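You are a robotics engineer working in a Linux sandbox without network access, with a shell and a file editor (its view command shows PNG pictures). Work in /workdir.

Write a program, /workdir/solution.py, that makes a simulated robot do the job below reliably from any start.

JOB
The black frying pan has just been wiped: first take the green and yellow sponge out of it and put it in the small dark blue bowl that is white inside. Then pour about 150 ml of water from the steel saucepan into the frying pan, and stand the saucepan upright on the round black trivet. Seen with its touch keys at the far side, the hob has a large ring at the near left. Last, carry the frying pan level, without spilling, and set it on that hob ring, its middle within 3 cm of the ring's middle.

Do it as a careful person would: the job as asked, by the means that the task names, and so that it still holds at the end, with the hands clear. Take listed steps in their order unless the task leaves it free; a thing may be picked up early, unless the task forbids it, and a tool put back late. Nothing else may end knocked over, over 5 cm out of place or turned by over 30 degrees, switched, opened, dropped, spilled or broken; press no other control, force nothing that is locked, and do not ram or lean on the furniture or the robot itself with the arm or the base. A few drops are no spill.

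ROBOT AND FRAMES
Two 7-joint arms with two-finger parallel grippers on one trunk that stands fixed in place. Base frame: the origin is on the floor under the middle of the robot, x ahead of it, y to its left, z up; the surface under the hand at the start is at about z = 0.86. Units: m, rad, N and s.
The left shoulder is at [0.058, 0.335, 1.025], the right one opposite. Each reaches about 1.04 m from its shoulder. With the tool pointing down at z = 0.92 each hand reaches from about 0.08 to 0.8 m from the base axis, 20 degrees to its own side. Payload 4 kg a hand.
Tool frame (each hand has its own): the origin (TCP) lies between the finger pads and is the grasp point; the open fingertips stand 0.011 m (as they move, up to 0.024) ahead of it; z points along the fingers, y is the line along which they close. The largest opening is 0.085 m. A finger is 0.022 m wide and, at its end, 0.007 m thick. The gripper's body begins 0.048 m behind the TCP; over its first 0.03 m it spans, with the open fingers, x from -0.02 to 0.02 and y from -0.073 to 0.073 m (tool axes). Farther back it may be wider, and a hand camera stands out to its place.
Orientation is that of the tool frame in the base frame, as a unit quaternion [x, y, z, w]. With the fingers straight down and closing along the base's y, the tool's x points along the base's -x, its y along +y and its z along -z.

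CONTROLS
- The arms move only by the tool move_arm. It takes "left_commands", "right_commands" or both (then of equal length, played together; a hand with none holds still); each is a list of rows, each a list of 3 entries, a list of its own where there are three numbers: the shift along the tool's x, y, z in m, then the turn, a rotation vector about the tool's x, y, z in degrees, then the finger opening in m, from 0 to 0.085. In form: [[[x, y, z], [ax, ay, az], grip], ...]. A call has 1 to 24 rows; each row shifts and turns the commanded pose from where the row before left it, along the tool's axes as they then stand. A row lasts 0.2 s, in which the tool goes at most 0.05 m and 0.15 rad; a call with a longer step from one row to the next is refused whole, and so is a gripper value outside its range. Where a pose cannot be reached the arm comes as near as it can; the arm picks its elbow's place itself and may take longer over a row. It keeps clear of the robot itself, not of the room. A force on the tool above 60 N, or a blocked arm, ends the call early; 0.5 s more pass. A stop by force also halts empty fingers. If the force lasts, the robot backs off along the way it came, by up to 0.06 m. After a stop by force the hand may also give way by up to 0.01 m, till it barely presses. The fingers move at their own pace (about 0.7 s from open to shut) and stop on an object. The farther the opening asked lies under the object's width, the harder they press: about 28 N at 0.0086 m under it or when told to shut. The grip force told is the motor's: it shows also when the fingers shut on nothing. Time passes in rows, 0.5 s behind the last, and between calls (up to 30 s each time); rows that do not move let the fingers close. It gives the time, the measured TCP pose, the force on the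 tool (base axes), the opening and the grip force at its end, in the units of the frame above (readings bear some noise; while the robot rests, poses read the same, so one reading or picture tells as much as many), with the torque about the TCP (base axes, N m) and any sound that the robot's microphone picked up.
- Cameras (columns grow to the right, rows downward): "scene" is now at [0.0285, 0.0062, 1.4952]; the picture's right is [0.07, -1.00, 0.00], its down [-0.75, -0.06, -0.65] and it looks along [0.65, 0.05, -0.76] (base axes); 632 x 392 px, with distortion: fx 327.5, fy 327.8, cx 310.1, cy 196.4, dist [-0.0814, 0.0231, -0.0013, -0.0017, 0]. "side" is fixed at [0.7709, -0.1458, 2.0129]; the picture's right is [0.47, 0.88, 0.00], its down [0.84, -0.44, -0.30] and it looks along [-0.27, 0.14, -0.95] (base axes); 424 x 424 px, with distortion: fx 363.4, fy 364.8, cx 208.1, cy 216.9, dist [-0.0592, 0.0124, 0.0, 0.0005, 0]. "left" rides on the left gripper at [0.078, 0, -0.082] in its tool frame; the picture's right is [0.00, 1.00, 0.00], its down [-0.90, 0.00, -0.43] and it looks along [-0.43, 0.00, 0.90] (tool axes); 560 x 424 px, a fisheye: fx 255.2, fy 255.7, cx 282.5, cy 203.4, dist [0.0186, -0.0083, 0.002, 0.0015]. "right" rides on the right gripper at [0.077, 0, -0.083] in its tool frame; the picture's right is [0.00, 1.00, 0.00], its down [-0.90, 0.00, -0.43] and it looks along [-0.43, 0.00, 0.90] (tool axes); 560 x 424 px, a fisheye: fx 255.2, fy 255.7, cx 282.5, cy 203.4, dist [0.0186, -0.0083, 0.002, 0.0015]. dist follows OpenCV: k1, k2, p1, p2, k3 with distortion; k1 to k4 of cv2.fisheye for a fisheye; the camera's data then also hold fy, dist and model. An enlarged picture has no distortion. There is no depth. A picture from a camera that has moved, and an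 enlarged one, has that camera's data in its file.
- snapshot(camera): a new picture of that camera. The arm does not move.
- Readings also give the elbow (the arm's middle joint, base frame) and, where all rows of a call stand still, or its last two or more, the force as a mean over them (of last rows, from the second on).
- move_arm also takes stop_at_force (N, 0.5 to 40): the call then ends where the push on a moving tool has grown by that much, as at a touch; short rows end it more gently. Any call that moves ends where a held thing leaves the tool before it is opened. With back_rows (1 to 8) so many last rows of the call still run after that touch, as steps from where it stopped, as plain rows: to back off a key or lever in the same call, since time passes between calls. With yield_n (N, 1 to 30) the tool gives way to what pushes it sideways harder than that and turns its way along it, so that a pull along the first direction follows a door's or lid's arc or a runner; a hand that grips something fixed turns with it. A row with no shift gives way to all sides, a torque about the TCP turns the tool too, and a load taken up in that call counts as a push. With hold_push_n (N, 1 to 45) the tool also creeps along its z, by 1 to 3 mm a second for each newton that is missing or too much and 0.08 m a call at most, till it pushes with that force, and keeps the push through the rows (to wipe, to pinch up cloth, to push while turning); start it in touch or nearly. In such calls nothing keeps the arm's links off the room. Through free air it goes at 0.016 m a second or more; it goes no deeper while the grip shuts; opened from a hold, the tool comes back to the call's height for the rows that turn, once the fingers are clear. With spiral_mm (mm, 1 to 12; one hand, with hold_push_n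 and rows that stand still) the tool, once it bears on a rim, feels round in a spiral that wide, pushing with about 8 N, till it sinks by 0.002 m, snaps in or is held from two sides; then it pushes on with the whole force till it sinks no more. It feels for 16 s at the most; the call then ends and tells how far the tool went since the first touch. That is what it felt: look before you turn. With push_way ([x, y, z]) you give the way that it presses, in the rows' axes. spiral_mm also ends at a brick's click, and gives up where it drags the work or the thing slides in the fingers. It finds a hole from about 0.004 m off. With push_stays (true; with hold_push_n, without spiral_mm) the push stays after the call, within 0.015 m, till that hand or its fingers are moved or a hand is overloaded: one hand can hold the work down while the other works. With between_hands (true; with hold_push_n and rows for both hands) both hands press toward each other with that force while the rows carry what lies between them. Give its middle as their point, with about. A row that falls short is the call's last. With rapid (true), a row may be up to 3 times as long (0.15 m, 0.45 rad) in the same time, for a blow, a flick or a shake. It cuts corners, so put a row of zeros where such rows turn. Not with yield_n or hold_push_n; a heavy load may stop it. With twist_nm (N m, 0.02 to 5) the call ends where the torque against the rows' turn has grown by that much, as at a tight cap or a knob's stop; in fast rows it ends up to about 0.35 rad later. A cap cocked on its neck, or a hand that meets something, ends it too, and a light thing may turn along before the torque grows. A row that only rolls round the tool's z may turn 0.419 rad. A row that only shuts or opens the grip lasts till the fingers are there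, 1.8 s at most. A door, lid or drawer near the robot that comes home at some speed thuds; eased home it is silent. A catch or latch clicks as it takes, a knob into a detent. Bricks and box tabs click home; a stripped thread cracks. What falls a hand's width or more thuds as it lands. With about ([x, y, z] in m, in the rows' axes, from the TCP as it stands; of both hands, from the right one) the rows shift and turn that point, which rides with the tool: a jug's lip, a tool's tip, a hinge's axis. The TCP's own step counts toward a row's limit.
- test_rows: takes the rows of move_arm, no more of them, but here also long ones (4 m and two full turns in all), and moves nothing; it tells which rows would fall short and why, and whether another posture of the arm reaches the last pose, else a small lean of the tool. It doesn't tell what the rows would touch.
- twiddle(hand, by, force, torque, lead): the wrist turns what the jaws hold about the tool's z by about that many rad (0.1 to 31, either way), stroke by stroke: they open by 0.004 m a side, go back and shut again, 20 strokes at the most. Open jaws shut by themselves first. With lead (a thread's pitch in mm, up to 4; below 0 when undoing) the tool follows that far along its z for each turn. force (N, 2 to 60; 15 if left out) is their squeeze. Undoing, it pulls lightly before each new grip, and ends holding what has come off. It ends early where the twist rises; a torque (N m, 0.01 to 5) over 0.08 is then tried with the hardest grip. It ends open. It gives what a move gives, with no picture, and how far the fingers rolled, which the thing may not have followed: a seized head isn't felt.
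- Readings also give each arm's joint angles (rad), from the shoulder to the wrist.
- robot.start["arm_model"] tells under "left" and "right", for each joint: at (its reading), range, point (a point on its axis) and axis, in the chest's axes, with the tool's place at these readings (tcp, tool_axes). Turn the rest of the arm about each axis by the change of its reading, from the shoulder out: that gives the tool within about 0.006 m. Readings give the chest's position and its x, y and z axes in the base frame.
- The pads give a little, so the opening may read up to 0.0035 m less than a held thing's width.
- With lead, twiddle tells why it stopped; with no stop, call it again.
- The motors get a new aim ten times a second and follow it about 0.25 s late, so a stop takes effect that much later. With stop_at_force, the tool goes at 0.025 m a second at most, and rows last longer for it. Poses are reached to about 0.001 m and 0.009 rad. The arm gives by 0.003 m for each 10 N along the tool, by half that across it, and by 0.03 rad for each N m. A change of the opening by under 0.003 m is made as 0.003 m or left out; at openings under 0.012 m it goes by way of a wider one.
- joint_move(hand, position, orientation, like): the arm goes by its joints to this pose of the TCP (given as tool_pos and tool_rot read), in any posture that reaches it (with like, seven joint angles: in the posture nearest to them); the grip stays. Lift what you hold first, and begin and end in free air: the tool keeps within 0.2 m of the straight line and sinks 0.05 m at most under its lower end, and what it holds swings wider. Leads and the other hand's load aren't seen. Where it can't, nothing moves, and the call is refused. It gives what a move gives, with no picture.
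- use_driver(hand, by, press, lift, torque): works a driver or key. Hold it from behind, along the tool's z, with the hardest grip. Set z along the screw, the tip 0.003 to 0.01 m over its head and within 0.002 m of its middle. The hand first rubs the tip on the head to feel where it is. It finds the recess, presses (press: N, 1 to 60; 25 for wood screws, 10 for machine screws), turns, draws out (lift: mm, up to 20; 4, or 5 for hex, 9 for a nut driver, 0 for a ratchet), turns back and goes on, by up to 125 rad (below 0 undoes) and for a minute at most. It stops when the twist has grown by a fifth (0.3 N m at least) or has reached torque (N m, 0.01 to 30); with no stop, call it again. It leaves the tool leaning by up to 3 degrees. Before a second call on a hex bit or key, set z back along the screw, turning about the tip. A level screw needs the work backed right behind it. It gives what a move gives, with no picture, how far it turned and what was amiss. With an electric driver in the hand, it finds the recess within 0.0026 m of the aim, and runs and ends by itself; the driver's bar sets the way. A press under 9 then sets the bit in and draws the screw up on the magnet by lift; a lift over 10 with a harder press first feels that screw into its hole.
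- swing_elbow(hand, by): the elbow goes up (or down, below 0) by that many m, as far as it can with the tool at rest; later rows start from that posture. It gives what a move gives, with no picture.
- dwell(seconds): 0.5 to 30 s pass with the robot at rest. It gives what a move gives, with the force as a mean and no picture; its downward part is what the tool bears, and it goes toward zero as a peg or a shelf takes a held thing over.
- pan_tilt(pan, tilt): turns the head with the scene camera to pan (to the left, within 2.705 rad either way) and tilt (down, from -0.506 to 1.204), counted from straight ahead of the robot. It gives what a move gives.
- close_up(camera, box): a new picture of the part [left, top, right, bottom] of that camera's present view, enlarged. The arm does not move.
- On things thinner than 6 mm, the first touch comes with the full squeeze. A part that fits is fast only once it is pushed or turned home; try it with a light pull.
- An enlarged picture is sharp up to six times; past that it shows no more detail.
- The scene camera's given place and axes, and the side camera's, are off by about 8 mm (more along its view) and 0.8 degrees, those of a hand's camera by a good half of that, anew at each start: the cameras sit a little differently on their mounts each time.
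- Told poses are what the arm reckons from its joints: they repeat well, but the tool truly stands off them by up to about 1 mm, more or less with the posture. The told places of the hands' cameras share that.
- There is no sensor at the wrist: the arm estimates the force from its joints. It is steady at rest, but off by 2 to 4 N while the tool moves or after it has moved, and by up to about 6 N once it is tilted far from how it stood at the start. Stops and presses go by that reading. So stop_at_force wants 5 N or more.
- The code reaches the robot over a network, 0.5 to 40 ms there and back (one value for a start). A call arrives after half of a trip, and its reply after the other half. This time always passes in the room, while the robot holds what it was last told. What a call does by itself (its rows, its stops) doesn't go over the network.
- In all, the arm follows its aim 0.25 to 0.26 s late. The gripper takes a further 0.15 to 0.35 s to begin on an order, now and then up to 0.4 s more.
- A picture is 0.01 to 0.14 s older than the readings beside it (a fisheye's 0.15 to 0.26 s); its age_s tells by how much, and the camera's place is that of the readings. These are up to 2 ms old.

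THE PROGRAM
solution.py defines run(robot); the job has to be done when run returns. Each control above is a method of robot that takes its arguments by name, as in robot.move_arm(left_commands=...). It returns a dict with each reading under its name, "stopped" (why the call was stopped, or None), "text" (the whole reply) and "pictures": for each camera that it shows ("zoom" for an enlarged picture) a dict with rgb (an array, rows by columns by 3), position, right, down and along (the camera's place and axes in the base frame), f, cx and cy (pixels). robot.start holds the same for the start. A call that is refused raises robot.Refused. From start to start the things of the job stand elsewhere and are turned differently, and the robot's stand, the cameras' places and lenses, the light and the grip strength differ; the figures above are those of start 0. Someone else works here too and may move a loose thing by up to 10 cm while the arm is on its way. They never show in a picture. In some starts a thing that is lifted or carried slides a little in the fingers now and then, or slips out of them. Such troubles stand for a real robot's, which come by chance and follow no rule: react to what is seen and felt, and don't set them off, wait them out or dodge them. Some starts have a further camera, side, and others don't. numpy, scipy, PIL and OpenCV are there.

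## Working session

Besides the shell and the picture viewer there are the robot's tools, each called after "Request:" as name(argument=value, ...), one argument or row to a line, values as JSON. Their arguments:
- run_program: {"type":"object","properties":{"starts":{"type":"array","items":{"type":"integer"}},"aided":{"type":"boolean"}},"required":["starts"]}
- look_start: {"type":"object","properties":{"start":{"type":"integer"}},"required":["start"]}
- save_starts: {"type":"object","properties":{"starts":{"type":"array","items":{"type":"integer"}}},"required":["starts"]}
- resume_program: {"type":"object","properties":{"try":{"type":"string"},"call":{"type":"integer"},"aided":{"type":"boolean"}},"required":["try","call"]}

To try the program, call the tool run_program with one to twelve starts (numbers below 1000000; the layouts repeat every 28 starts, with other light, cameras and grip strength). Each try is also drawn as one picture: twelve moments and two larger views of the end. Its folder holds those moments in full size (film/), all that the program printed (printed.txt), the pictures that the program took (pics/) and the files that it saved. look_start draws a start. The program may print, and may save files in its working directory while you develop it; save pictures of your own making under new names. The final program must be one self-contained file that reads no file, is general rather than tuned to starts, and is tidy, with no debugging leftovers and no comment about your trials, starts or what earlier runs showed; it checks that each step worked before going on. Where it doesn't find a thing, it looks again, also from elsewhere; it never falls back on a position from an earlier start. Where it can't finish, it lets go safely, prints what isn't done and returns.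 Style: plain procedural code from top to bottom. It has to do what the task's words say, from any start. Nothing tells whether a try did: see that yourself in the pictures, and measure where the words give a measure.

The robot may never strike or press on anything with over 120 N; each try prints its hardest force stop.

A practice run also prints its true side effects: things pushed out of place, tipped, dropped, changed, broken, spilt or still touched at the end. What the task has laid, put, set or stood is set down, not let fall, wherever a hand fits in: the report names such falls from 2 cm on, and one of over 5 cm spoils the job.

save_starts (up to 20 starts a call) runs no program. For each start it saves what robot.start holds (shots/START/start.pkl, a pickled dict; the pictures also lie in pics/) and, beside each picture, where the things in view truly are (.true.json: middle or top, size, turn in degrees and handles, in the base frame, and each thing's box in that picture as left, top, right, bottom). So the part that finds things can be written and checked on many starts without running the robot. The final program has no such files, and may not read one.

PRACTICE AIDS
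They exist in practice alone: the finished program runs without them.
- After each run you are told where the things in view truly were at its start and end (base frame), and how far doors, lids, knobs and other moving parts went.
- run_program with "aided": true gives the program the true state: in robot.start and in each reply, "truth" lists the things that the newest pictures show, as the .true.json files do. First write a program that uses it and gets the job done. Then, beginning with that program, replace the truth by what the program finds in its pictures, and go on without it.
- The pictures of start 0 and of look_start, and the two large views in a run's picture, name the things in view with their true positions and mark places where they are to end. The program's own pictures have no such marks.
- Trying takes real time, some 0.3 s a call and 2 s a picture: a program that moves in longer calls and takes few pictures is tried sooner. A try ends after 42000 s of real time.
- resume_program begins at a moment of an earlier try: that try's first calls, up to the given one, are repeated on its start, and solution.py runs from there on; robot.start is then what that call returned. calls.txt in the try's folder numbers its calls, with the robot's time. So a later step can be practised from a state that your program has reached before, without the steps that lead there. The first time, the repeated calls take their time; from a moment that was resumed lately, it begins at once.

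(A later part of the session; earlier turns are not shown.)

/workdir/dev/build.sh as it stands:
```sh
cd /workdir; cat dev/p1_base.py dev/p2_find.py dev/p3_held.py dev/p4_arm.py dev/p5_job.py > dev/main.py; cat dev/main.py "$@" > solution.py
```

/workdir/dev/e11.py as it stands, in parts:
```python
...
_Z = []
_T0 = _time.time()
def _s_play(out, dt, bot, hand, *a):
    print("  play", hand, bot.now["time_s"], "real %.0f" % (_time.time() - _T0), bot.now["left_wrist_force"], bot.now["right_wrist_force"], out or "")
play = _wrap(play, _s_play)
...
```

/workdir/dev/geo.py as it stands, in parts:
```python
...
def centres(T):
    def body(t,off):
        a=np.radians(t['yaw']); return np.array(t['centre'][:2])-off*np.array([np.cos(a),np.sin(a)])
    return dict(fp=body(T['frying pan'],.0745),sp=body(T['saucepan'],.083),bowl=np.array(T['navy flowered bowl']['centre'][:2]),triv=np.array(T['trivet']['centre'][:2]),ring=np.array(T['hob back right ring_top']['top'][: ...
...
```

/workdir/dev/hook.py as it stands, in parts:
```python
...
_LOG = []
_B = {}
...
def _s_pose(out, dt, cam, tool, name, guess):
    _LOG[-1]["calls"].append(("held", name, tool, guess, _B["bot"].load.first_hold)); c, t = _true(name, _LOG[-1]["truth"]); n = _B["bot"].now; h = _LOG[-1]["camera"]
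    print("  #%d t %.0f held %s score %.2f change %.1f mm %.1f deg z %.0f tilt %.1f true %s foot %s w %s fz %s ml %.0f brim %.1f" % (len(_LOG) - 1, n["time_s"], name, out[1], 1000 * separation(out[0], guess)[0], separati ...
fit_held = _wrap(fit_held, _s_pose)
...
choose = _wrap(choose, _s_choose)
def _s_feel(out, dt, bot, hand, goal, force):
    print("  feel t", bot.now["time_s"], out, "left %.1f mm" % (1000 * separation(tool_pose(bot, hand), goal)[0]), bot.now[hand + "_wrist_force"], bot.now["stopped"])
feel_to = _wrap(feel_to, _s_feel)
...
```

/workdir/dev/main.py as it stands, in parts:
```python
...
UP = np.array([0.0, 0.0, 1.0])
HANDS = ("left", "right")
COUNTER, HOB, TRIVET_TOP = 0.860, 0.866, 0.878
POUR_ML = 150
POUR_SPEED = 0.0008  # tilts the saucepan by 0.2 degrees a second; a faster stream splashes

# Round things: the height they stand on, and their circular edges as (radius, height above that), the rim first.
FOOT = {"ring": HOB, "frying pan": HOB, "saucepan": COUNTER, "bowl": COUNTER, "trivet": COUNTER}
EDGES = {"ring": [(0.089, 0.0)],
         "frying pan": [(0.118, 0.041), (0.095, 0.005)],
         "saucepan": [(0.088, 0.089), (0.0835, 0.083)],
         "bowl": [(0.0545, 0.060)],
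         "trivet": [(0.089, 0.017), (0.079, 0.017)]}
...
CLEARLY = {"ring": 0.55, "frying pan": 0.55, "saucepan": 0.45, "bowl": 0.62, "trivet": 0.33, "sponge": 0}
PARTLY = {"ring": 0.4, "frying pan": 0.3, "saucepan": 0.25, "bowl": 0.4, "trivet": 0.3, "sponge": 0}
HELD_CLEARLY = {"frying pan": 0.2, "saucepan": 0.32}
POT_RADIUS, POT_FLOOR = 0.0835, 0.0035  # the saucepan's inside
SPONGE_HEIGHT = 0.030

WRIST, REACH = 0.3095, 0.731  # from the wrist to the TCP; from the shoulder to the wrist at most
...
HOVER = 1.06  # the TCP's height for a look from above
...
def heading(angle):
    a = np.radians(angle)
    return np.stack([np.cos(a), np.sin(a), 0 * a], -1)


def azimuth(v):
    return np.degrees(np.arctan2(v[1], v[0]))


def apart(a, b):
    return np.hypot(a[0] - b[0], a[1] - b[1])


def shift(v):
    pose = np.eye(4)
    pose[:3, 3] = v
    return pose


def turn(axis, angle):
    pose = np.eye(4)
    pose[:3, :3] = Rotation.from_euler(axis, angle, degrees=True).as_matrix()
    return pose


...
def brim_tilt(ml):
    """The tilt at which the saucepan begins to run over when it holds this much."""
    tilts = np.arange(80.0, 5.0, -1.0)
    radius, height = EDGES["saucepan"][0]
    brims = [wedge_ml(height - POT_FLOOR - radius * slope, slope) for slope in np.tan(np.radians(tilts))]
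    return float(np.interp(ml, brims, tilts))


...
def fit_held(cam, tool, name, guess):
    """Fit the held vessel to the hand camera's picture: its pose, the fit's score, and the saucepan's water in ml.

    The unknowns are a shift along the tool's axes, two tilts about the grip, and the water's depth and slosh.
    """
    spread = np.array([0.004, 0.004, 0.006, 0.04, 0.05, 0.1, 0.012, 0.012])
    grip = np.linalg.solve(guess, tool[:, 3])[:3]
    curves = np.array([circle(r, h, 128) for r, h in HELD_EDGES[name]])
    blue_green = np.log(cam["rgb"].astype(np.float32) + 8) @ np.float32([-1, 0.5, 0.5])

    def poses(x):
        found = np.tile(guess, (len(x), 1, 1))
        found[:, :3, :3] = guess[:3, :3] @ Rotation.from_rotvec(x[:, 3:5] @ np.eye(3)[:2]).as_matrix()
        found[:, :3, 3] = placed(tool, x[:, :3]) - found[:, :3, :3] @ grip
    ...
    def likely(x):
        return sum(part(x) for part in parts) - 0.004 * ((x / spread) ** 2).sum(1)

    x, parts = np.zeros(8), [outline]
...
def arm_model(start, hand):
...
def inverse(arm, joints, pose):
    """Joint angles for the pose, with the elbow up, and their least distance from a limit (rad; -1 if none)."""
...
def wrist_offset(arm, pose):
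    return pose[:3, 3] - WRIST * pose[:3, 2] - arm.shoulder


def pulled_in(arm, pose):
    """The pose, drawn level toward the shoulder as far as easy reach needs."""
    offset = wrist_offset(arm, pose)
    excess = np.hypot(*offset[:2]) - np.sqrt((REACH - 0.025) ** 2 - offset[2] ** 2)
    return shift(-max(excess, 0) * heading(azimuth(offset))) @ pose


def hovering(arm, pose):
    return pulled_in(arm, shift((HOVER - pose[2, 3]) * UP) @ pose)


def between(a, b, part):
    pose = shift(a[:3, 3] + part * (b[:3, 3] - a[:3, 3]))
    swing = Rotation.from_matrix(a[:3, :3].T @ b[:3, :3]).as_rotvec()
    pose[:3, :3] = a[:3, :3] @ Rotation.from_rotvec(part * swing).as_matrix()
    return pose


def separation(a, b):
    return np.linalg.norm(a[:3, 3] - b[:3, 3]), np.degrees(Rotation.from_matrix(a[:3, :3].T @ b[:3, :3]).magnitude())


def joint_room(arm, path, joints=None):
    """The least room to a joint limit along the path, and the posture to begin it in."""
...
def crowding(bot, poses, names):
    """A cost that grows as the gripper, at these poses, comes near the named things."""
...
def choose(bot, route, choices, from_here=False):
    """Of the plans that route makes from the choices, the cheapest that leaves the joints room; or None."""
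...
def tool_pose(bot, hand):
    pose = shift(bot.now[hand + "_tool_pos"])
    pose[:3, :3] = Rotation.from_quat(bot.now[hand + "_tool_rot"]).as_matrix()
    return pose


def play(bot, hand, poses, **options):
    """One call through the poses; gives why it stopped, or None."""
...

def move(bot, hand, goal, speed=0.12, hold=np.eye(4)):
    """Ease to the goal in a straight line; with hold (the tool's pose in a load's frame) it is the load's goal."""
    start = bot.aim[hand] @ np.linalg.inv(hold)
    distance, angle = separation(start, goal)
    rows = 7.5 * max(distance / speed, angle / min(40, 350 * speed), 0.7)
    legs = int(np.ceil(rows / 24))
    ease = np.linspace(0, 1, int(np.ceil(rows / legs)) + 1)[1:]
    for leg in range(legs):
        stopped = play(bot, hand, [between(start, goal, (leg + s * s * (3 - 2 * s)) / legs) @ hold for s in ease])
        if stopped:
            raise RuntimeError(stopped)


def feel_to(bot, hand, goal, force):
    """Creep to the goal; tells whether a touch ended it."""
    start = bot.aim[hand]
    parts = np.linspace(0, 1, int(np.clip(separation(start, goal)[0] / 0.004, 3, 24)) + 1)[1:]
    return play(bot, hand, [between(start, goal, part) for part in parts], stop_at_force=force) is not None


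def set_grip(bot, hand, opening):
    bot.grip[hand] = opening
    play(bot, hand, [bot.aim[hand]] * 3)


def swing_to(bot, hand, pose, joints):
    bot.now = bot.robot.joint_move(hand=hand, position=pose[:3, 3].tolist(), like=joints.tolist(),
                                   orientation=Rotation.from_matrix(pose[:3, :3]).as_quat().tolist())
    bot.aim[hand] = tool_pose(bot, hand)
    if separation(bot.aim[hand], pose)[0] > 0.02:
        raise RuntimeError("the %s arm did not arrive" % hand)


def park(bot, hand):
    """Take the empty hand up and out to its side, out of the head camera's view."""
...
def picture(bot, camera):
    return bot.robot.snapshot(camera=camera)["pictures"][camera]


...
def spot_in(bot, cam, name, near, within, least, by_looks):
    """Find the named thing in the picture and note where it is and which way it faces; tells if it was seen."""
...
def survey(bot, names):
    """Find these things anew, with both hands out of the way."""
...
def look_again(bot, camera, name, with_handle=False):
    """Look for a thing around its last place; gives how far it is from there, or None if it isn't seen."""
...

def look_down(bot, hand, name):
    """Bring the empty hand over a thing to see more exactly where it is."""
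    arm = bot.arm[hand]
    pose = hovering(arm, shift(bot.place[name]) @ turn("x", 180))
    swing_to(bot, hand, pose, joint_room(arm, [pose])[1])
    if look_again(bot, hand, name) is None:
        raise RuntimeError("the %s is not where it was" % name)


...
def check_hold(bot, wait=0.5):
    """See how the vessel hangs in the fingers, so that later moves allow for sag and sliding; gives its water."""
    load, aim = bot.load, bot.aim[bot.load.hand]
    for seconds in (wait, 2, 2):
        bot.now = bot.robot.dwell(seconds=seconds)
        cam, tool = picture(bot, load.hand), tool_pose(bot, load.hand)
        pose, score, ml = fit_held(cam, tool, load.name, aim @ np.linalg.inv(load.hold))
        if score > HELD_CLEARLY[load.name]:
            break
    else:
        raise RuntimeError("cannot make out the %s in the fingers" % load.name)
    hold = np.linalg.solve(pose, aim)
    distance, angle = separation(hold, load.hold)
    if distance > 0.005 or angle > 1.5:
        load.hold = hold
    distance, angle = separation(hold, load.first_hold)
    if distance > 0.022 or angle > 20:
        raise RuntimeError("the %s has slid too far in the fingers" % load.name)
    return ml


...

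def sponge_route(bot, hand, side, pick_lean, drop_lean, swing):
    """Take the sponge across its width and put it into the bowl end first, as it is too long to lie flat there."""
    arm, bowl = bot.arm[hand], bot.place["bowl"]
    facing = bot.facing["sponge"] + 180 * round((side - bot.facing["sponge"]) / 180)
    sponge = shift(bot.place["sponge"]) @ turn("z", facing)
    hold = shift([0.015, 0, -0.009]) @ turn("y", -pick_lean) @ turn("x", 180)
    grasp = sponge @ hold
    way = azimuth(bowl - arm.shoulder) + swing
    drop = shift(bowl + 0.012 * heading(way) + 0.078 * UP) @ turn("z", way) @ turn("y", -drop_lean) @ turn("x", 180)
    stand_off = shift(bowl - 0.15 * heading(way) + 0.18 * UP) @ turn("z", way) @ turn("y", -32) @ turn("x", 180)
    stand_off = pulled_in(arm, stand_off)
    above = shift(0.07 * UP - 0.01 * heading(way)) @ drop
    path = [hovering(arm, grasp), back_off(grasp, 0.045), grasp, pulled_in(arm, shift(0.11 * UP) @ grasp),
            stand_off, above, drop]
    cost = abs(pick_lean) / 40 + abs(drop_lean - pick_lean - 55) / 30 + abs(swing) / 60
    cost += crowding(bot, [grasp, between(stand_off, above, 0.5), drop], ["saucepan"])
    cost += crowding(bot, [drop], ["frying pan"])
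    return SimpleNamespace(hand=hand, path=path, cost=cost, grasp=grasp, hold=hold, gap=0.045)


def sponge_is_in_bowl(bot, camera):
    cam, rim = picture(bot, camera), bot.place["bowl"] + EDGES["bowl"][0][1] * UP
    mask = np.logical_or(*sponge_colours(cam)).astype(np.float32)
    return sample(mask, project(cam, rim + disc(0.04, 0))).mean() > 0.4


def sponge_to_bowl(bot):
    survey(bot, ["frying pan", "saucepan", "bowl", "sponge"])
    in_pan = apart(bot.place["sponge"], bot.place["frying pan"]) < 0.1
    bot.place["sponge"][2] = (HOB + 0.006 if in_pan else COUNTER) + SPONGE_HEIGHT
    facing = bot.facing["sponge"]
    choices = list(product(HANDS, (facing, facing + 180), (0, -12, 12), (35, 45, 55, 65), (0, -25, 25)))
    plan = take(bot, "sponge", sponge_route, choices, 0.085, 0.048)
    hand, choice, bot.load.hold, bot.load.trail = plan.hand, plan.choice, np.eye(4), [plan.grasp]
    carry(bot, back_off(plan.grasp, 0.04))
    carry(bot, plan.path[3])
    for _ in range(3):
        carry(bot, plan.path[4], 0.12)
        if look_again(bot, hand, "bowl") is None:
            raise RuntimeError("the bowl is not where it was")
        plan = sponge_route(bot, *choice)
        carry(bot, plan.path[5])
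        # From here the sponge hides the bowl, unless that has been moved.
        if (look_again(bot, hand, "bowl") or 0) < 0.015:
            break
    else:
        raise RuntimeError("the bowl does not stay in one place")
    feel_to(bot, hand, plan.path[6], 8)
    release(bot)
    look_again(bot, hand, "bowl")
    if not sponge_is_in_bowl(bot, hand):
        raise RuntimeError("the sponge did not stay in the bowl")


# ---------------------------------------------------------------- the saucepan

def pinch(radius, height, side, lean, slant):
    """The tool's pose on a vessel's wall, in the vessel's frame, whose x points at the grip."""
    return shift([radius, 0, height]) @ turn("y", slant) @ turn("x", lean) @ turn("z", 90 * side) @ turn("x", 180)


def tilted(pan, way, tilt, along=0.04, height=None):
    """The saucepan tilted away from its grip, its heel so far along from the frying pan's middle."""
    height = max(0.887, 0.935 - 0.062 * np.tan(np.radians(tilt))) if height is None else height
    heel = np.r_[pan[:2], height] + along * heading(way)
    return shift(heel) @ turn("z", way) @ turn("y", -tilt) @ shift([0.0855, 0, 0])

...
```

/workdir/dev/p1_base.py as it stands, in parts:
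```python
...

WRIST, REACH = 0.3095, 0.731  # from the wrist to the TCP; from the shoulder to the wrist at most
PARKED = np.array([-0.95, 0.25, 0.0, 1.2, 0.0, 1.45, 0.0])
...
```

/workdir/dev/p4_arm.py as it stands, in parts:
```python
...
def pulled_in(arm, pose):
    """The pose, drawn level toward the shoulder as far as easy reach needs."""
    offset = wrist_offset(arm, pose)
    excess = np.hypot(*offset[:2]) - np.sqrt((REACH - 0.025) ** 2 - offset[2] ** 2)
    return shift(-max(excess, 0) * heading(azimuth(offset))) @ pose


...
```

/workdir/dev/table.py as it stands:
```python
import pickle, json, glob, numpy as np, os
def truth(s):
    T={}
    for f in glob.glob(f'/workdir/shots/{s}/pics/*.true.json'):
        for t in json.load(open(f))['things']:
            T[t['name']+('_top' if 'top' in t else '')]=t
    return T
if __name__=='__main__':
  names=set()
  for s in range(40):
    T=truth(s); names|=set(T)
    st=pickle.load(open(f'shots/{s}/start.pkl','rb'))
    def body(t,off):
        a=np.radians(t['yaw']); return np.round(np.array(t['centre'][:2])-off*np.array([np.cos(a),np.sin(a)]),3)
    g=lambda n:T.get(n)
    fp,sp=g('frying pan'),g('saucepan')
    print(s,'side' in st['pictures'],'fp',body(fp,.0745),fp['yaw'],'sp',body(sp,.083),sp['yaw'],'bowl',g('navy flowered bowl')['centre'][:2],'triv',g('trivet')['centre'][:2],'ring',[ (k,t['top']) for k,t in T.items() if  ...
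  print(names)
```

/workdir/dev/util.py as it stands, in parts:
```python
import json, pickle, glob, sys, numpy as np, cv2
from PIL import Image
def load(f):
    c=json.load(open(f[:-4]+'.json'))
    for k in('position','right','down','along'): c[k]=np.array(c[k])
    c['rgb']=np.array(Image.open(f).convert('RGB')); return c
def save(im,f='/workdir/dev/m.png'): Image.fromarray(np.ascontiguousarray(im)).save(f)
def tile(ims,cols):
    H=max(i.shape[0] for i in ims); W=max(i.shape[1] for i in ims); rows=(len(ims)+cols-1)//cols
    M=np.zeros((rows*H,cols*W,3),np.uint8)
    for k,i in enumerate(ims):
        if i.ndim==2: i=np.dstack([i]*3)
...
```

```bash
cd /workdir/dev; mkdir -p old; cp p*.py hook.py old/; python3 - <<'E'
import re
def sub(f,a,b,n=1):
    s=open(f).read(); assert s.count(a)>=1,(f,a); open(f,'w').write(s.replace(a,b) if n==0 else s.replace(a,b,n))
sub('p1_base.py','''POUR_SPEED = 0.0008  # tilts the saucepan by 0.2 degrees a second; a faster stream splashes
''','''CLING = 3.2  # water stops running this much tilt before its level sinks to the brim
RING_SPACING = 0.295  # from the hob's left rings to its right ones
''')
sub('p1_base.py','"saucepan": 0.25, "bowl": 0.4,','"saucepan": 0.25, "bowl": 0.33,')
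sub('p1_base.py','''HELD_CLEARLY = {"frying pan": 0.2, "saucepan": 0.32}
''','''HELD_CLEARLY = {"frying pan": 0.25, "saucepan": 0.26}
SLIDE_LIMIT = {"frying pan": 0.012, "saucepan": 0.02}  # a vessel that has slid farther is gripped anew
''')
sub('p3_held.py','[0.004, 0.004, 0.006, 0.04, 0.05,','[0.004, 0.004, 0.009, 0.03, 0.014,')
sub('p3_held.py','''        return sum(part(x) for part in parts) - 0.004 * ((x / spread) ** 2).sum(1)
''','''        inward = np.minimum(x[:, 2], 0) / 0.003  # things slide out of the fingers, not into them
        return sum(part(x) for part in parts) - 0.004 * (((x / spread) ** 2).sum(1) + inward ** 2)
''')
sub('p4_arm.py','''def feel_to(bot, hand, goal, force):
    """Creep to the goal; tells whether a touch ended it."""
    start = bot.aim[hand]
    parts = np.linspace(0, 1, int(np.clip(separation(start, goal)[0] / 0.004, 3, 24)) + 1)[1:]
    return play(bot, hand, [between(start, goal, part) for part in parts], stop_at_force=force) is not None
''','''def feel_to(bot, hand, goal, force, hold=np.eye(4)):
    """Like move, but slowly and only until the force changes; tells whether that ended it."""
    start = bot.aim[hand] @ np.linalg.inv(hold)
    distance, angle = separation(start, goal)
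    parts = np.linspace(0, 1, int(np.clip(max(distance / 0.004, angle / 2.5), 3, 24)) + 1)[1:]
    return play(bot, hand, [between(start, goal, part) @ hold for part in parts], stop_at_force=force) is not None
''')
sub('hook.py','_B["bot"].load.first_hold','_B["bot"].load[_LOG[-1]["camera"]].first_hold')
sub('hook.py','''def _s_feel(out, dt, bot, hand, goal, force):
    print("  feel t", bot.now["time_s"], out, "left %.1f mm" % (1000 * separation(tool_pose(bot, hand), goal)[0]), bot.now[hand + "_wrist_force"], bot.now["stopped"])''',
'''_T0 = _time.time()
def _s_feel(out, dt, bot, hand, goal, force, hold=np.eye(4)):
    print("  feel t", bot.now["time_s"], "real %.0f" % (_time.time() - _T0), out, "left %.1f mm" % (1000 * separation(tool_pose(bot, hand), goal @ hold)[0]), bot.now[hand + "_wrist_force"], (bot.now["stopped"] or "")[:70])''')
sub('hook.py','''print("  #%d t %.0f held %s score %.2f change %.1f mm %.1f deg z %.0f tilt''','''sag = Rotation.from_matrix((_B["bot"].load[h].first_hold @ np.linalg.solve(_B["bot"].aim[h], out[0]))[:3, :3]).as_rotvec(degrees=True)
    print("  #%d t %.0f held %s score %.2f sag %.1f %.1f z %.0f tilt''')
sub('hook.py','1000 * separation(out[0], guess)[0], separation(out[0], guess)[1],','sag[0], sag[1],')
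s=open('p5_job.py').read()
head=s[:s.index('def look_down')]
open('p5_job.py','w').write(head+'''def has_moved(bot, camera, name, least):
    """Whether a thing that the load may hide shows well off its place; only then is the new place kept."""
    before = bot.place[name]
    spot_in(bot, picture(bot, camera), name, before, 0.14, least, camera == "scene")
    moved = apart(bot.place[name], before) > 0.035
    if not moved:
        bot.place[name] = before
    return moved


def look_down(bot, hand, name):
    """Bring the empty hand over a thing to see more exactly where it is."""
    arm = bot.arm[hand]
    pose = hovering(arm, shift(bot.place[name]) @ turn("x", 180))
    swing_to(bot, hand, pose, joint_room(arm, [pose])[1])
    if look_again(bot, hand, name) is None:
        raise RuntimeError("the %s is not where it was" % name)


# ---------------------------------------------------------------- taking and putting down

def back_off(pose, distance):
    return pose @ shift([0, 0, -distance])


def holding(bot, hand):
    return hand in bot.load and bot.now[hand + "_width"] > 0.001 and bot.now[hand + "_grasp_force"] > 1.5


def check_grip(bot, hand):
    if not holding(bot, hand):
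        raise RuntimeError("the %s is not in the fingers" % bot.load[hand].name)


def take(bot, name, route, choices, opening, shut):
    """Come over the thing, follow it if it has been moved, and close the fingers on it."""
    for _ in range(4):
        plan = choose(bot, route, choices)
        if plan is None:
            raise RuntimeError("the %s is out of reach" % name)
        hand, expected = plan.hand, plan.grasp
        for idle in set(HANDS) - {hand, *bot.load}:
            park(bot, idle)
        swing_to(bot, hand, plan.path[0], plan.joints)
        if look_again(bot, hand, name, with_handle=True) is None:
            raise RuntimeError("the %s is not where it was" % name)
        plan = choose(bot, route, [plan.choice], from_here=True)
        if plan is None or separation(plan.grasp, expected)[0] > 0.05 or separation(plan.grasp, expected)[1] > 25:
            continue
        bot.grip[hand] = opening
        move(bot, hand, plan.path[1])
        moved = look_again(bot, hand, name)
        if moved is not None and moved < 0.015:
            break
        move(bot, hand, plan.path[0])
    else:
        raise RuntimeError("the %s does not stay in one place" % name)
    if feel_to(bot, hand, plan.grasp, 12) and separation(bot.aim[hand], plan.grasp)[0] > 0.008:
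        raise RuntimeError("the fingers met something above the %s" % name)
    set_grip(bot, hand, shut)
    bot.load[hand] = SimpleNamespace(name=name, plan=plan, hold=plan.hold, opening=opening, way_back=[])
    check_grip(bot, hand)
    return plan


def carry(bot, hand, goal, speed):
    """Move the load to its goal pose and check that it is still held."""
    move(bot, hand, goal, speed, bot.load[hand].hold)
    check_grip(bot, hand)


def check_hold(bot, hand, wait=0.5):
    """See how the vessel hangs in the fingers, so that later moves allow for sag and sliding; gives its water."""
    load, aim = bot.load[hand], bot.aim[hand]
    for seconds in (wait, 2, 2):
        bot.now = bot.robot.dwell(seconds=seconds)
        check_grip(bot, hand)
        pose, score, ml = fit_held(picture(bot, hand), tool_pose(bot, hand), load.name, aim @ np.linalg.inv(load.hold))
        if score > HELD_CLEARLY[load.name]:
            break
    else:
        raise RuntimeError("cannot make out the %s in the fingers" % load.name)
    load.hold = np.linalg.solve(pose, aim)
    slid = np.linalg.solve(pose, tool_pose(bot, hand))[2, 3] - load.plan.hold[2, 3]
    if slid > SLIDE_LIMIT[load.name] or separation(load.hold, load.plan.hold)[1] > 10:
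        raise RuntimeError("the %s has slid too far in the fingers" % load.name)
    return ml


def lift(bot, hand, goal):
    carry(bot, hand, goal, 0.03)
    check_hold(bot, hand)


def creep(bot, hand, goal):
    """Carry the vessel slowly to its goal, a stretch at a time; after each, or at a jolt, see how it hangs."""
    load, jolts = bot.load[hand], 0
    while jolts < 3:
        start = bot.aim[hand] @ np.linalg.inv(load.hold)
        distance, angle = separation(start, goal)
        stretches = int(max(distance / 0.08, angle / 60)) + 1
        jolted = feel_to(bot, hand, between(start, goal, 1 / stretches), 8, load.hold)
        check_hold(bot, hand)
        if stretches == 1 and not jolted:
            return
        jolts += jolted
    raise RuntimeError("something is in the way of the %s" % load.name)


def carry_back(bot, hand):
    """Take the load back to where it can be lowered."""
    while holding(bot, hand) and bot.load[hand].way_back:
        carry(bot, hand, bot.load[hand].way_back.pop(), 0.04)


def lower_load(bot, hand):
    """Lower the load until something bears it."""
    if holding(bot, hand):
        depth = bot.aim[hand][2, 3] - bot.load[hand].plan.grasp[2, 3] + 0.03
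        feel_to(bot, hand, shift(-depth * UP) @ bot.aim[hand], 9)


def let_go(bot, hand):
    """Open the fingers and draw the hand back and up."""
    if hand in bot.load:
        set_grip(bot, hand, bot.load.pop(hand).opening)
    if bot.aim[hand][2, 3] < HOVER - 0.04:
        move(bot, hand, pulled_in(bot.arm[hand], back_off(bot.aim[hand], 0.06)), 0.06)
        move(bot, hand, hovering(bot.arm[hand], bot.aim[hand]))


def set_down(bot, hand, goal):
    """Lower the vessel onto its goal, let go, and check that it stands there."""
    load = bot.load[hand]
    lower_load(bot, hand)
    if bot.aim[hand][2, 3] > (goal @ load.hold)[2, 3] + 0.012:
        raise RuntimeError("something is under the %s" % load.name)
    let_go(bot, hand)
    bot.place[load.name] = goal[:3, 3]
    off = look_again(bot, hand, load.name)
    if off is None or off > 0.02:
        raise RuntimeError("the %s does not stand where it should" % load.name)


# ---------------------------------------------------------------- the sponge

'''+s[s.index('def sponge_route'):s.index('def sponge_to_bowl')].replace('''    hold = shift([0.015, 0, -0.009]) @ turn("y", -pick_lean) @ turn("x", 180)
    grasp = sponge @ hold
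''','''    grasp = sponge @ shift([0.015, 0, -0.009]) @ turn("y", -pick_lean) @ turn("x", 180)
''').replace("hold=hold, gap=0.045","hold=np.eye(4)")+'''def sponge_to_bowl(bot):
    survey(bot, ["frying pan", "saucepan", "bowl", "sponge"])
    in_pan = apart(bot.place["sponge"], bot.place["frying pan"]) < 0.1
    bot.place["sponge"][2] = (HOB + 0.006 if in_pan else COUNTER) + SPONGE_HEIGHT
    facing = bot.facing["sponge"]
    choices = list(product(HANDS, (facing, facing + 180), (0, -12, 12), (35, 45, 55, 65), (0, -25, 25)))
    plan = take(bot, "sponge", sponge_route, choices, 0.085, 0.048)
    hand, (_, free, _, raised, stand_off, _, _) = plan.hand, plan.path
    bot.load[hand].way_back = [free, raised, stand_off]
    carry(bot, hand, free, 0.08)
    carry(bot, hand, raised, 0.08)
    for _ in range(3):
        carry(bot, hand, sponge_route(bot, *plan.choice).path[4], 0.12)
        if look_again(bot, hand, "bowl") is None:
            raise RuntimeError("the bowl is not where it was")
        above, drop = sponge_route(bot, *plan.choice).path[5:]
        carry(bot, hand, above, 0.08)
        if not has_moved(bot, hand, "bowl", 0.5):
            break
    else:
        raise RuntimeError("the bowl does not stay in one place")
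    feel_to(bot, hand, drop, 8)
    let_go(bot, hand)
    look_again(bot, hand, "bowl")
    if not sponge_is_in_bowl(bot, hand):
        raise RuntimeError("the sponge did not stay in the bowl")


# ---------------------------------------------------------------- the two pans

def pinch(radius, height, side, lean, slant):
    """The tool's pose on a vessel's wall, in the vessel's frame, whose x points at the grip."""
    return shift([radius, 0, height]) @ turn("y", slant) @ turn("x", lean) @ turn("z", 90 * side) @ turn("x", 180)


def pan_route(bot, offset, side, spin):
    """Pinch the frying pan's slanting wall near the handle and keep it level on the way to the ring."""
    arm, facing = bot.arm["left"], bot.facing["frying pan"] + offset
    pan = shift(bot.place["frying pan"]) @ turn("z", facing)
    goal = shift(bot.place["ring"]) @ turn("z", facing + spin)
    hold = pinch(0.113, 0.033, side, 0, 32)
    grasp = pan @ hold
    path = [hovering(arm, back_off(grasp, 0.1)), back_off(grasp, 0.045), grasp, goal @ hold,
            hovering(arm, back_off(goal @ hold, 0.06))]
    cost = (offset - 35) / 25 + abs(spin) / 40 + crowding(bot, [grasp], ["saucepan", "bowl"])
    return SimpleNamespace(hand="left", path=path, cost=cost, grasp=grasp, hold=hold, start=pan, goal=goal)


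def take_pan(bot):
    return take(bot, "frying pan", pan_route, list(product((35, 50), (1, -1), (0, -30, 30))), 0.035, 0.0).start


def move_pan(bot, start, goal):
    """Carry the frying pan level and low, to just above its goal."""
    lift(bot, "left", shift(0.018 * UP) @ start)
    creep(bot, "left", shift(0.018 * UP) @ goal)


def pouring_place(bot):
    """A place for the frying pan on the hob's right half, near enough for the right hand to pour into it."""
    shoulder, y = bot.arm["right"].shoulder, bot.place["ring"][1] - RING_SPACING
    farthest = shoulder[0] + np.sqrt(max(0.59 ** 2 - (y - shoulder[1]) ** 2, 0))
    return np.array([max(min(farthest, bot.place["frying pan"][0]), bot.place["ring"][0]), y, HOB])


def tilted(pan, way, tilt, along=0.025, height=0.905):
    """The saucepan tilted away from its grip; its heel, from which it may drip, is over the frying pan's right half."""
    heel = np.r_[pan[:2], height] + along * heading(way) + 0.045 * heading(way - 90)
    return shift(heel) @ turn("z", way) @ turn("y", -tilt) @ shift([0.0855, 0, 0])


def way_in(pan, way):
    """The saucepan's poses from beside the frying pan to half tilted above it."""
    beside = shift(np.r_[pan[:2], CARRY_HEIGHT] + 0.24 * heading(-75)) @ turn("z", way)
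    return [beside, shift(0.03 * UP) @ beside, tilted(pan, way, 28, 0, 0.938)]


def saucepan_route(bot, offset, side, lean, swing):
    """Pinch the rim near the handle, where the weight turns the saucepan least, and pour over the far side."""
    arm, pan = bot.arm["right"], bot.place["frying pan"]
    pot = shift(bot.place["saucepan"]) @ turn("z", bot.facing["saucepan"] + offset)
    grasp, hold = pot @ pinch(0.0845, 0.068, side, lean, 0), pinch(0.0845, 0.068, side, lean, POT_SAG)
    way = azimuth(pan - arm.shoulder) + swing
    lifted = shift((CARRY_HEIGHT - pot[2, 3]) * UP) @ pot
    loaded = [lifted, *way_in(pan, way), tilted(pan, way, 36), tilted(pan, way, 66)]
    path = [hovering(arm, grasp), back_off(grasp, 0.05), grasp] + [pose @ hold for pose in loaded]
    cost = (abs(offset) - 35) / 25 + abs(lean) / 30 + abs(swing) / 40 + separation(lifted, loaded[1])[1] / 400
    cost += crowding(bot, [grasp], ["frying pan", "bowl"])
    return SimpleNamespace(hand="right", path=path, cost=cost, grasp=grasp, hold=hold, lifted=lifted, way=way)


def take_saucepan(bot):
    on_trivet = apart(bot.place["saucepan"], bot.place["trivet"]) < EDGES["trivet"][0][0]
    bot.place["saucepan"][2] = TRIVET_TOP if on_trivet else COUNTER
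    choices = list(product((-35, 35, -48, 48, -62, 62), (1, -1), (0, -12, 12), (0, -20, 20)))
    plan = take(bot, "saucepan", saucepan_route, choices, 0.04, 0.0)
    lift(bot, "right", plan.lifted)
    return plan.way


def trivet_route(bot, handle):
    load = bot.load["right"]
    goal = shift(np.r_[bot.place["trivet"][:2], TRIVET_TOP]) @ turn("z", handle + load.plan.choice[0])
    above = shift((CARRY_HEIGHT - TRIVET_TOP) * UP) @ goal
    path = [bot.aim["right"], above @ load.hold, hovering(bot.arm["right"], goal @ load.hold)]
    return SimpleNamespace(hand="right", path=path, cost=abs(handle + 25) / 60, above=above, goal=goal)


def pour(bot, pan, way):
    """Tilt the saucepan slowly until it holds POUR_ML less than it did at first; gives what has been poured."""
    ready = way_in(pan, way)[2]
    carry(bot, "right", ready, 0.06)
    water = check_hold(bot, "right", 2)
    if bot.keep_ml is None:
        bot.keep_ml = water - POUR_ML
    tilt = brim_tilt(bot.keep_ml) + CLING
    for _ in range(3):
        if water < bot.keep_ml + 18:
            break
        carry(bot, "right", tilted(pan, way, brim_tilt(water) - 5), 0.03)
        check_hold(bot, "right", 1)
        carry(bot, "right", tilted(pan, way, tilt), 0.006)
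        bot.now = bot.robot.dwell(seconds=1.5)
        carry(bot, "right", ready, 0.04)
        water = check_hold(bot, "right", 4)
        tilt += min(brim_tilt(bot.keep_ml) - brim_tilt(water), 4)
    return bot.keep_ml + POUR_ML - water


def find_places(bot):
    survey(bot, ["ring", "trivet"])
    look_down(bot, "right", "trivet")
    look_down(bot, "left", "ring")


def pour_water(bot):
    """The left hand steadies the frying pan and raises its side a little, so that the stream runs into a pool."""
    survey(bot, ["frying pan", "saucepan"])
    level, place = take_pan(bot), pouring_place(bot)
    if apart(place, bot.place["frying pan"]) > 0.03:
        start, level = level, shift(place - level[:3, 3]) @ level
        move_pan(bot, start, level)
        carry(bot, "left", level, 0.02)
        bot.place["frying pan"] = place
    bot.load["left"].plan.start = level
    pan, way = bot.place["frying pan"], take_saucepan(bot)
    beside, raised, ready = way_in(pan, way)
    creep(bot, "right", beside)
    bot.load["left"].way_back = [level]
    lift(bot, "left", level @ shift([-0.096, 0, 0.002]) @ turn("y", -9) @ shift([0.096, 0, 0]))
    lift(bot, "right", raised)
    bot.load["right"].way_back = [beside, raised, ready]
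    poured = pour(bot, pan, way)
    print("Poured %.0f ml." % poured)
    carry(bot, "left", bot.load["left"].way_back.pop(), 0.012)
    carry_back(bot, "right")
    if poured < POUR_ML - 25:
        raise RuntimeError("too little water came")


def saucepan_to_trivet(bot):
    if "right" not in bot.load:
        survey(bot, ["frying pan", "saucepan"])
        take_saucepan(bot)
    has_moved(bot, "scene", "trivet", CLEARLY["trivet"])
    for _ in range(3):
        plan = choose(bot, trivet_route, product(range(-100, 81, 15)), from_here=True)
        if plan is None:
            raise RuntimeError("the trivet is out of reach")
        creep(bot, "right", plan.above)
        if not has_moved(bot, "scene", "trivet", CLEARLY["trivet"]):
            break
    else:
        raise RuntimeError("the trivet does not stay in one place")
    set_down(bot, "right", plan.goal)


def pan_to_ring(bot):
    if "left" not in bot.load:
        survey(bot, ["frying pan"])
        take_pan(bot)
    plan = bot.load["left"].plan
    move_pan(bot, plan.start, plan.goal)
    set_down(bot, "left", plan.goal)


# ---------------------------------------------------------------- the job

def attempt(bot, what, action, *arguments):
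    """Do the action; if it goes wrong, say why and give False."""
    try:
        action(bot, *arguments)
    except (RuntimeError, bot.robot.Refused) as trouble:
        print("While %s: %s." % (what, trouble))
        return False
    return True


def run(robot):
    bot = SimpleNamespace(robot=robot, now=robot.start, place={}, facing={}, evidence={}, load={}, keep_ml=None,
                          grip=dict.fromkeys(HANDS, 0.085), arm={hand: arm_model(robot.start, hand) for hand in HANDS})
    bot.aim = {hand: tool_pose(bot, hand) for hand in HANDS}
    steps = [("putting the sponge in the bowl", sponge_to_bowl),
             ("finding the trivet and the ring", find_places),
             ("pouring the water", pour_water),
             ("standing the saucepan on the trivet", saucepan_to_trivet),
             ("setting the frying pan on the ring", pan_to_ring)]
    tries = 0
    while steps and tries < 8:
        if attempt(bot, *steps[0]):
            steps, tries = steps[1:], 0
        else:
            tries += 1
            for hand, action in product(("right", "left"), (carry_back, lower_load, let_go)):
                attempt(bot, "letting go", action, hand)
    attempt(bot, "clearing the hands", park_both)
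    print("Not done: %s." % "; ".join(what for what, _ in steps) if steps else "The job is done.")
''')
sub('p1_base.py','''SPONGE_HEIGHT = 0.030
''','''POT_SAG = 2.8  # how far it droops when it is held by its rim
CARRY_HEIGHT = 0.897  # of its base: low, but clear of the trivet
SPONGE_HEIGHT = 0.030
''')
sub('hook.py','.first_hold','.plan.hold',0)
E
cat > t6.py <<'E'
import sys,time; sys.path.insert(0,'/workdir/dev')
from util import *
from table import truth
from geo import centres
exec(open('/workdir/dev/main.py').read())
for s in range(28):
    st=pickle.load(open(f'shots/{s}/start.pkl','rb')); T=truth(s); C=centres(T)
    bot=SimpleNamespace(now=dict(st),arm={h:arm_model(st,h) for h in HANDS},facing={'sponge':90,'frying pan':70,'saucepan':T['saucepan']['yaw']},load={},aim={})
    bot.place={n:np.r_[C[k],FOOT[n]] for n,k in {'frying pan':'fp','saucepan':'sp','bowl':'bowl','trivet':'triv','ring':'ring'}.items()}
    out=[];t=time.time()
    show=lambda p: out.append(p and '%s c%.1f r%.2f d%.3f'%(p.choice,p.cost,joint_room(bot.arm[p.hand],p.path,p.joints)[0],max(np.linalg.norm(wrist_offset(bot.arm[p.hand],q)) for q in p.path[1:])))
    show(choose(bot,pan_route,list(product((35, 50), (1, -1), (0, -30, 30)))))
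    pl=pouring_place(bot); out.append('%.3f'%apart(pl,bot.place['frying pan']))
    if apart(pl,bot.place['frying pan'])>0.03: bot.place['frying pan']=pl
    ch=list(product((-35, 35, -48, 48, -62, 62), (1, -1), (0, -12, 12), (0, -20, 20)))
    p=choose(bot,saucepan_route,ch); show(p)
    if p:
        j=p.joints
        for a,b in zip(p.path[:4],p.path[1:5]):
            for k in (.5,1): j=inverse(bot.arm['right'],j,between(a,b,k))[0]
        bot.now['right_joint angles']=j; bot.aim['right']=p.path[4]; bot.load['right']=SimpleNamespace(plan=p,hold=p.hold)
        q=choose(bot, trivet_route, product(range(-100, 81, 15)), from_here=True); show(q)
        bot.place['saucepan']=q.goal[:3,3]; bot.facing['saucepan']=q.choice[0]; r=choose(bot,saucepan_route,ch); out.append(r and r.choice)
    print(s,*out)
E
cd ..; sh dev/build.sh dev/hook.py; time python3 dev/t6.py
```

```text
0 (35, -1, 0) c0.0 r0.44 d0.517 0.108 (-35, 1, 0, 0) c0.4 r0.49 d0.671 (-25,) c0.0 r0.53 d0.469 (35, 1, 0, 0)
1 (35, -1, 0) c0.0 r0.44 d0.516 0.108 (35, -1, -12, 0) c0.4 r0.44 d0.688 (-25,) c0.0 r0.57 d0.532 (35, -1, 0, 0)
2 (35, -1, 0) c0.0 r0.49 d0.488 0.064 (35, 1, 0, 0) c0.2 r0.39 d0.696 (-25,) c0.0 r0.48 d0.531 (35, 1, 0, 0)
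3 (35, -1, 0) c0.0 r0.27 d0.448 0.000 (-35, -1, 0, 0) c0.3 r0.37 d0.706 (-25,) c0.0 r0.36 d0.431 (35, 1, 0, 0)
4 (35, -1, 0) c0.0 r0.27 d0.446 0.000 (35, -1, 0, 0) c0.2 r0.37 d0.697 (-25,) c0.0 r0.46 d0.451 (35, -1, 0, 0)
5 (35, -1, 0) c0.0 r0.27 d0.448 0.000 (35, -1, 0, 0) c0.2 r0.37 d0.697 (-25,) c0.0 r0.46 d0.485 (35, -1, 0, 0)
6 (35, -1, 0) c0.0 r0.44 d0.515 0.113 (-35, 1, 0, 0) c0.4 r0.50 d0.671 (-25,) c0.0 r0.58 d0.502 (35, 1, 0, 0)
7 (35, -1, 0) c0.0 r0.51 d0.537 0.109 (-35, 1, 0, 0) c0.4 r0.37 d0.698 (-25,) c0.0 r0.46 d0.534 (35, 1, -12, 0)
8 (35, -1, 0) c0.0 r0.27 d0.446 0.000 (35, 1, 0, 0) c0.2 r0.37 d0.706 (-25,) c0.0 r0.46 d0.466 (35, 1, 0, 0)
9 (35, -1, 0) c0.0 r0.49 d0.490 0.065 (35, -1, 0, 0) c0.2 r0.39 d0.696 (-25,) c0.0 r0.48 d0.505 (35, -1, 0, 0)
10 (35, -1, 0) c0.0 r0.51 d0.539 0.115 (35, -1, -12, 0) c0.6 r0.52 d0.675 (-25,) c0.0 r0.58 d0.558 (35, -1, 0, 0)
11 (35, -1, 0) c0.0 r0.49 d0.489 0.065 (35, 1, 0, 0) c0.2 r0.39 d0.696 (-25,) c0.0 r0.49 d0.529 (35, 1, 0, 0)
12 (35, -1, 0) c0.0 r0.38 d0.460 0.008 (35, 1, 0, 0) c0.2 r0.32 d0.706 (-25,) c0.0 r0.42 d0.447 (35, 1, 0, 0)
13 (35, -1, 0) c0.0 r0.49 d0.487 0.065 (35, -1, 0, 0) c0.2 r0.39 d0.696 (-25,) c0.0 r0.48 d0.515 (35, -1, 0, 0)
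14 (35, -1, 0) c0.0 r0.42 d0.492 0.063 (35, 1, 0, 0) c0.2 r0.50 d0.671 (-25,) c0.0 r0.58 d0.494 (35, -1, 0, 0)
15 (35, -1, 0) c0.0 r0.49 d0.488 0.065 (35, -1, -12, 0) c0.4 r0.27 d0.725 (-25,) c0.0 r0.62 d0.536 (35, -1, 0, 0)
16 (35, -1, 0) c0.0 r0.49 d0.488 0.067 (35, -1, 0, 0) c0.0 r0.40 d0.696 (-25,) c0.0 r0.49 d0.506 (35, -1, 0, 0)
17 (35, -1, 0) c0.0 r0.49 d0.487 0.062 (35, 1, 0, 0) c0.2 r0.38 d0.697 (-25,) c0.0 r0.47 d0.499 (35, -1, -12, 0)
18 (35, -1, 0) c0.0 r0.43 d0.493 0.063 (35, -1, -12, 0) c0.4 r0.43 d0.677 (-25,) c0.0 r0.60 d0.508 (35, 1, 0, 0)
19 (35, -1, 0) c0.0 r0.49 d0.487 0.070 (35, -1, 0, 0) c0.2 r0.41 d0.696 (-25,) c0.0 r0.50 d0.519 (35, -1, 0, 0)
20 (35, -1, 0) c0.0 r0.44 d0.515 0.113 (-35, -1, 12, 0) c0.6 r0.35 d0.700 (-25,) c0.0 r0.44 d0.514 (35, -1, 0, 0)
21 (35, -1, 0) c0.0 r0.39 d0.492 0.036 (35, -1, 0, 0) c0.2 r0.30 d0.718 (-25,) c0.0 r0.40 d0.519 (35, -1, -12, 0)
22 (35, -1, 0) c0.0 r0.49 d0.488 0.070 (35, -1, -12, 0) c0.5 r0.51 d0.675 (-25,) c0.0 r0.61 d0.508 (35, -1, 0, 0)
23 (35, -1, 0) c0.0 r0.44 d0.515 0.113 (-35, 1, 0, 0) c0.4 r0.50 d0.671 (-25,) c0.0 r0.58 d0.488 (35, 1, 0, 0)
24 (35, -1, 0) c0.0 r0.51 d0.535 0.121 (-35, 1, 0, 0) c0.4 r0.41 d0.696 (-25,) c0.0 r0.50 d0.529 (35, 1, 0, 0)
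25 (35, -1, 0) c0.0 r0.44 d0.516 0.108 (-35, 1, 0, 0) c0.4 r0.48 d0.672 (-25,) c0.0 r0.57 d0.490 (35, -1, 0, 0)
26 (35, -1, 0) c0.0 r0.49 d0.488 0.070 (35, -1, 0, 0) c0.2 r0.41 d0.696 (-25,) c0.0 r0.50 d0.545 (35, -1, 0, 0)
27 (35, -1, 0) c0.0 r0.49 d0.491 0.068 (35, 1, 0, 0) c0.2 r0.40 d0.696 (-25,) c0.0 r0.49 d0.521 (35, 1, 0, 0)
real	0m19.293s
user	0m19.314s
sys	0m0.092s
```

```bash
cd /workdir; sed -i 's/WRIST, REACH = 0.3095, 0.731/WRIST, REACH = 0.3095, 0.718/' dev/p1_base.py; sed -i 's/(REACH - 0.025)/(REACH - 0.012)/' dev/p4_arm.py; sed -i 's/0.24 \* heading(-75)/0.24 * heading(-80)/; s/0.59 \*\* 2/0.585 ** 2/' dev/p5_job.py
python3 - <<'E'
s=open('/workdir/dev/t6.py').read()
s=s.replace("    show(choose(bot,pan_route,list(product((35, 50), (1, -1), (0, -30, 30)))))","    bot.place['sponge']=np.r_[C['fp'],0.902]; show(choose(bot,sponge_route,list(product(HANDS, (90,270), (0, -12, 12), (35, 45, 55, 65), (0, -25, 25)))))")
open('/workdir/dev/t6.py','w').write(s)
E
sh dev/build.sh dev/hook.py; time python3 dev/t6.py | cut -c1-150
```

```text
0 ('left', 270, 12, 65, 0) c0.4 r0.53 d0.658 0.115 (-35, 1, 0, 0) c0.4 r0.50 d0.663 (-25,) c0.0 r0.53 d0.469 (35, -1, 0, 0)
1 ('left', 270, 12, 65, 0) c0.4 r0.53 d0.706 0.115 (35, -1, -12, 0) c0.4 r0.44 d0.688 (-25,) c0.0 r0.57 d0.532 (35, 1, 0, 0)
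2 ('right', 270, -12, 45, 0) c0.4 r0.46 d0.664 0.071 (-35, 1, 0, 0) c0.4 r0.48 d0.671 (-25,) c0.0 r0.57 d0.487 (35, 1, 0, 0)
3 ('right', 90, 12, 65, 0) c0.4 r0.61 d0.652 0.000 (-35, -1, 0, 0) c0.3 r0.37 d0.687 (-25,) c0.0 r0.36 d0.431 (35, -1, 0, 0)
4 ('right', 270, -12, 45, 0) c0.4 r0.62 d0.600 0.000 (35, -1, 0, 0) c0.2 r0.45 d0.678 (-25,) c0.0 r0.46 d0.451 (35, -1, 0, 0)
5 ('right', 90, 12, 65, 0) c0.4 r0.61 d0.612 0.000 (35, -1, 0, 0) c0.2 r0.45 d0.678 (-25,) c0.0 r0.53 d0.485 (35, -1, 0, 0)
6 ('right', 90, 12, 65, 0) c0.4 r0.44 d0.705 0.120 (-35, 1, 0, 0) c0.4 r0.49 d0.663 (-25,) c0.0 r0.65 d0.502 (35, -1, 0, 0)
7 ('right', 270, 0, 55, 0) c0.0 r0.27 d0.708 0.115 (-35, 1, 0, 0) c0.4 r0.46 d0.673 (-25,) c0.0 r0.55 d0.534 (35, -1, 0, 0)
8 ('right', 90, 12, 65, 0) c0.4 r0.61 d0.669 0.000 (35, 1, 0, 0) c0.2 r0.45 d0.687 (-25,) c0.0 r0.50 d0.466 (35, -1, 0, 0)
9 ('right', 270, -12, 45, 0) c0.4 r0.47 d0.679 0.071 (-35, 1, 0, 0) c0.4 r0.48 d0.671 (-25,) c0.0 r0.49 d0.459 (35, -1, 0, 0)
10 ('right', 270, 0, 55, 0) c0.0 r0.29 d0.713 0.121 (35, -1, -12, 0) c0.6 r0.50 d0.661 (-25,) c0.0 r0.58 d0.558 (35, -1, 0, 0)
11 ('right', 270, -12, 45, 0) c0.4 r0.47 d0.676 0.072 (-35, 1, 0, 0) c0.4 r0.49 d0.671 (-25,) c0.0 r0.57 d0.494 (35, 1, 0, 0)
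12 ('right', 270, -12, 45, 0) c0.4 r0.59 d0.620 0.014 (35, 1, 0, 0) c0.2 r0.41 d0.687 (-25,) c0.0 r0.45 d0.447 (35, -1, 0, 0)
13 ('left', 270, 12, 65, 0) c0.4 r0.49 d0.710 0.071 (-35, 1, 0, 0) c0.4 r0.48 d0.671 (-25,) c0.0 r0.54 d0.471 (35, -1, 0, 0)
14 ('right', 90, 12, 65, 0) c0.4 r0.50 d0.668 0.070 (35, 1, 0, 0) c0.2 r0.49 d0.663 (-25,) c0.0 r0.61 d0.494 (35, 1, 0, 0)
15 ('left', 270, 12, 65, 0) c0.4 r0.49 d0.656 0.071 (-35, -1, 12, 0) c0.6 r0.33 d0.708 (-25,) c0.0 r0.42 d0.468 (35, -1, 0, 0)
16 ('left', 270, 12, 65, 0) c0.4 r0.49 d0.675 0.073 (35, -1, 0, 0) c0.0 r0.40 d0.671 (-25,) c0.0 r0.58 d0.506 (35, -1, 0, 0)
17 ('right', 270, -12, 45, 0) c0.4 r0.47 d0.694 0.069 (-35, 1, 0, 0) c0.4 r0.48 d0.672 (-25,) c0.0 r0.48 d0.456 (35, 1, 0, 0)
18 ('left', 270, 12, 65, 0) c0.4 r0.63 d0.696 0.070 (35, -1, -12, 0) c0.4 r0.43 d0.677 (-25,) c0.0 r0.60 d0.508 (35, -1, 0, 0)
19 ('left', 270, 12, 65, 0) c0.4 r0.49 d0.695 0.076 (-35, 1, 0, 0) c0.4 r0.49 d0.671 (-25,) c0.0 r0.57 d0.482 (35, 1, 0, 0)
20 ('left', 270, 12, 65, 0) c0.4 r0.53 d0.677 0.120 (-35, -1, 12, 0) c0.6 r0.44 d0.700 (-25,) c0.0 r0.52 d0.514 (35, 1, 0, 0)
21 ('right', 90, 12, 65, 0) c0.4 r0.49 d0.676 0.041 (35, -1, 0, 0) c0.2 r0.41 d0.694 (-25,) c0.0 r0.51 d0.519 (35, -1, 0, 0)
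22 ('right', 90, 12, 65, 0) c0.4 r0.43 d0.706 0.076 (35, -1, -12, 0) c0.5 r0.49 d0.661 (-25,) c0.0 r0.61 d0.508 (35, 1, 0, 0)
23 ('left', 270, 12, 65, 0) c0.4 r0.53 d0.706 0.120 (-35, 1, 0, 0) c0.4 r0.49 d0.663 (-25,) c0.0 r0.59 d0.488 (35, -1, 0, 0)
24 ('right', 270, 0, 55, 0) c0.0 r0.31 d0.718 0.127 (-35, 1, 0, 0) c0.4 r0.49 d0.672 (-25,) c0.0 r0.59 d0.529 (35, -1, 0, 0)
25 ('left', 90, -12, 45, 0) c0.4 r0.54 d0.678 0.115 (-35, 1, 0, 0) c0.4 r0.50 d0.663 (-25,) c0.0 r0.61 d0.490 (35, -1, 0, 0)
26 ('right', 270, -12, 45, 0) c0.4 r0.47 d0.679 0.076 (-35, 1, 0, 0) c0.4 r0.49 d0.671 (-25,) c0.0 r0.58 d0.501 (35, 1, 0, 0)
27 ('right', 90, 0, 55, 0) c0.0 r0.30 d0.709 0.074 (-35, 1, 0, 0) c0.4 r0.49 d0.671 (-25,) c0.0 r0.58 d0.483 (35, 1, 0, 0)
real	0m18.467s
user	0m18.602s
sys	0m0.040s
```

```bash
cd /workdir; sed -i 's/WRIST, REACH = 0.3095, 0.718/WRIST, REACH = 0.3095, 0.730/' dev/p1_base.py; sed -i 's/(REACH - 0.012)/(REACH - 0.024)/' dev/p4_arm.py
python3 - <<'E'
def sub(f,a,b):
    s=open(f).read(); assert s.count(a)==1,(f,a); open(f,'w').write(s.replace(a,b))
sub('/workdir/dev/p5_job.py','''    cost += crowding(bot, [grasp], ["frying pan", "bowl"])
''','''    cost += crowding(bot, [grasp], ["frying pan", "bowl"])
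    cost += 50 * max(0, *(np.linalg.norm(wrist_offset(arm, pose)) - REACH + 0.02 for pose in path[2:]))
''')
sub('/workdir/dev/p5_job.py','(0, -12, 12), (35, 45, 55, 65)','(0, -12, 12, 25), (35, 45, 55, 65)')
sub('/workdir/dev/p5_job.py','(-35, 35, -48, 48, -62, 62), (1, -1), (0, -12, 12)','(-35, 35, -50, 50, -70, 70), (1, -1), (0, -12, 12, -24, 24)')
E
cat > dev/e12.py <<'E'

# ======== dry run
def pour(bot, pan, way):
    carry(bot, "right", tilted(pan, way, 20, 0, 0.938), 0.06)
    check_hold(bot, "right", 1)
    picture(bot, "scene")
    return 150
E
sh dev/build.sh dev/hook.py dev/e12.py; python3 -c "import ast;ast.parse(open('solution.py').read())"
```

```text
(no output)
```

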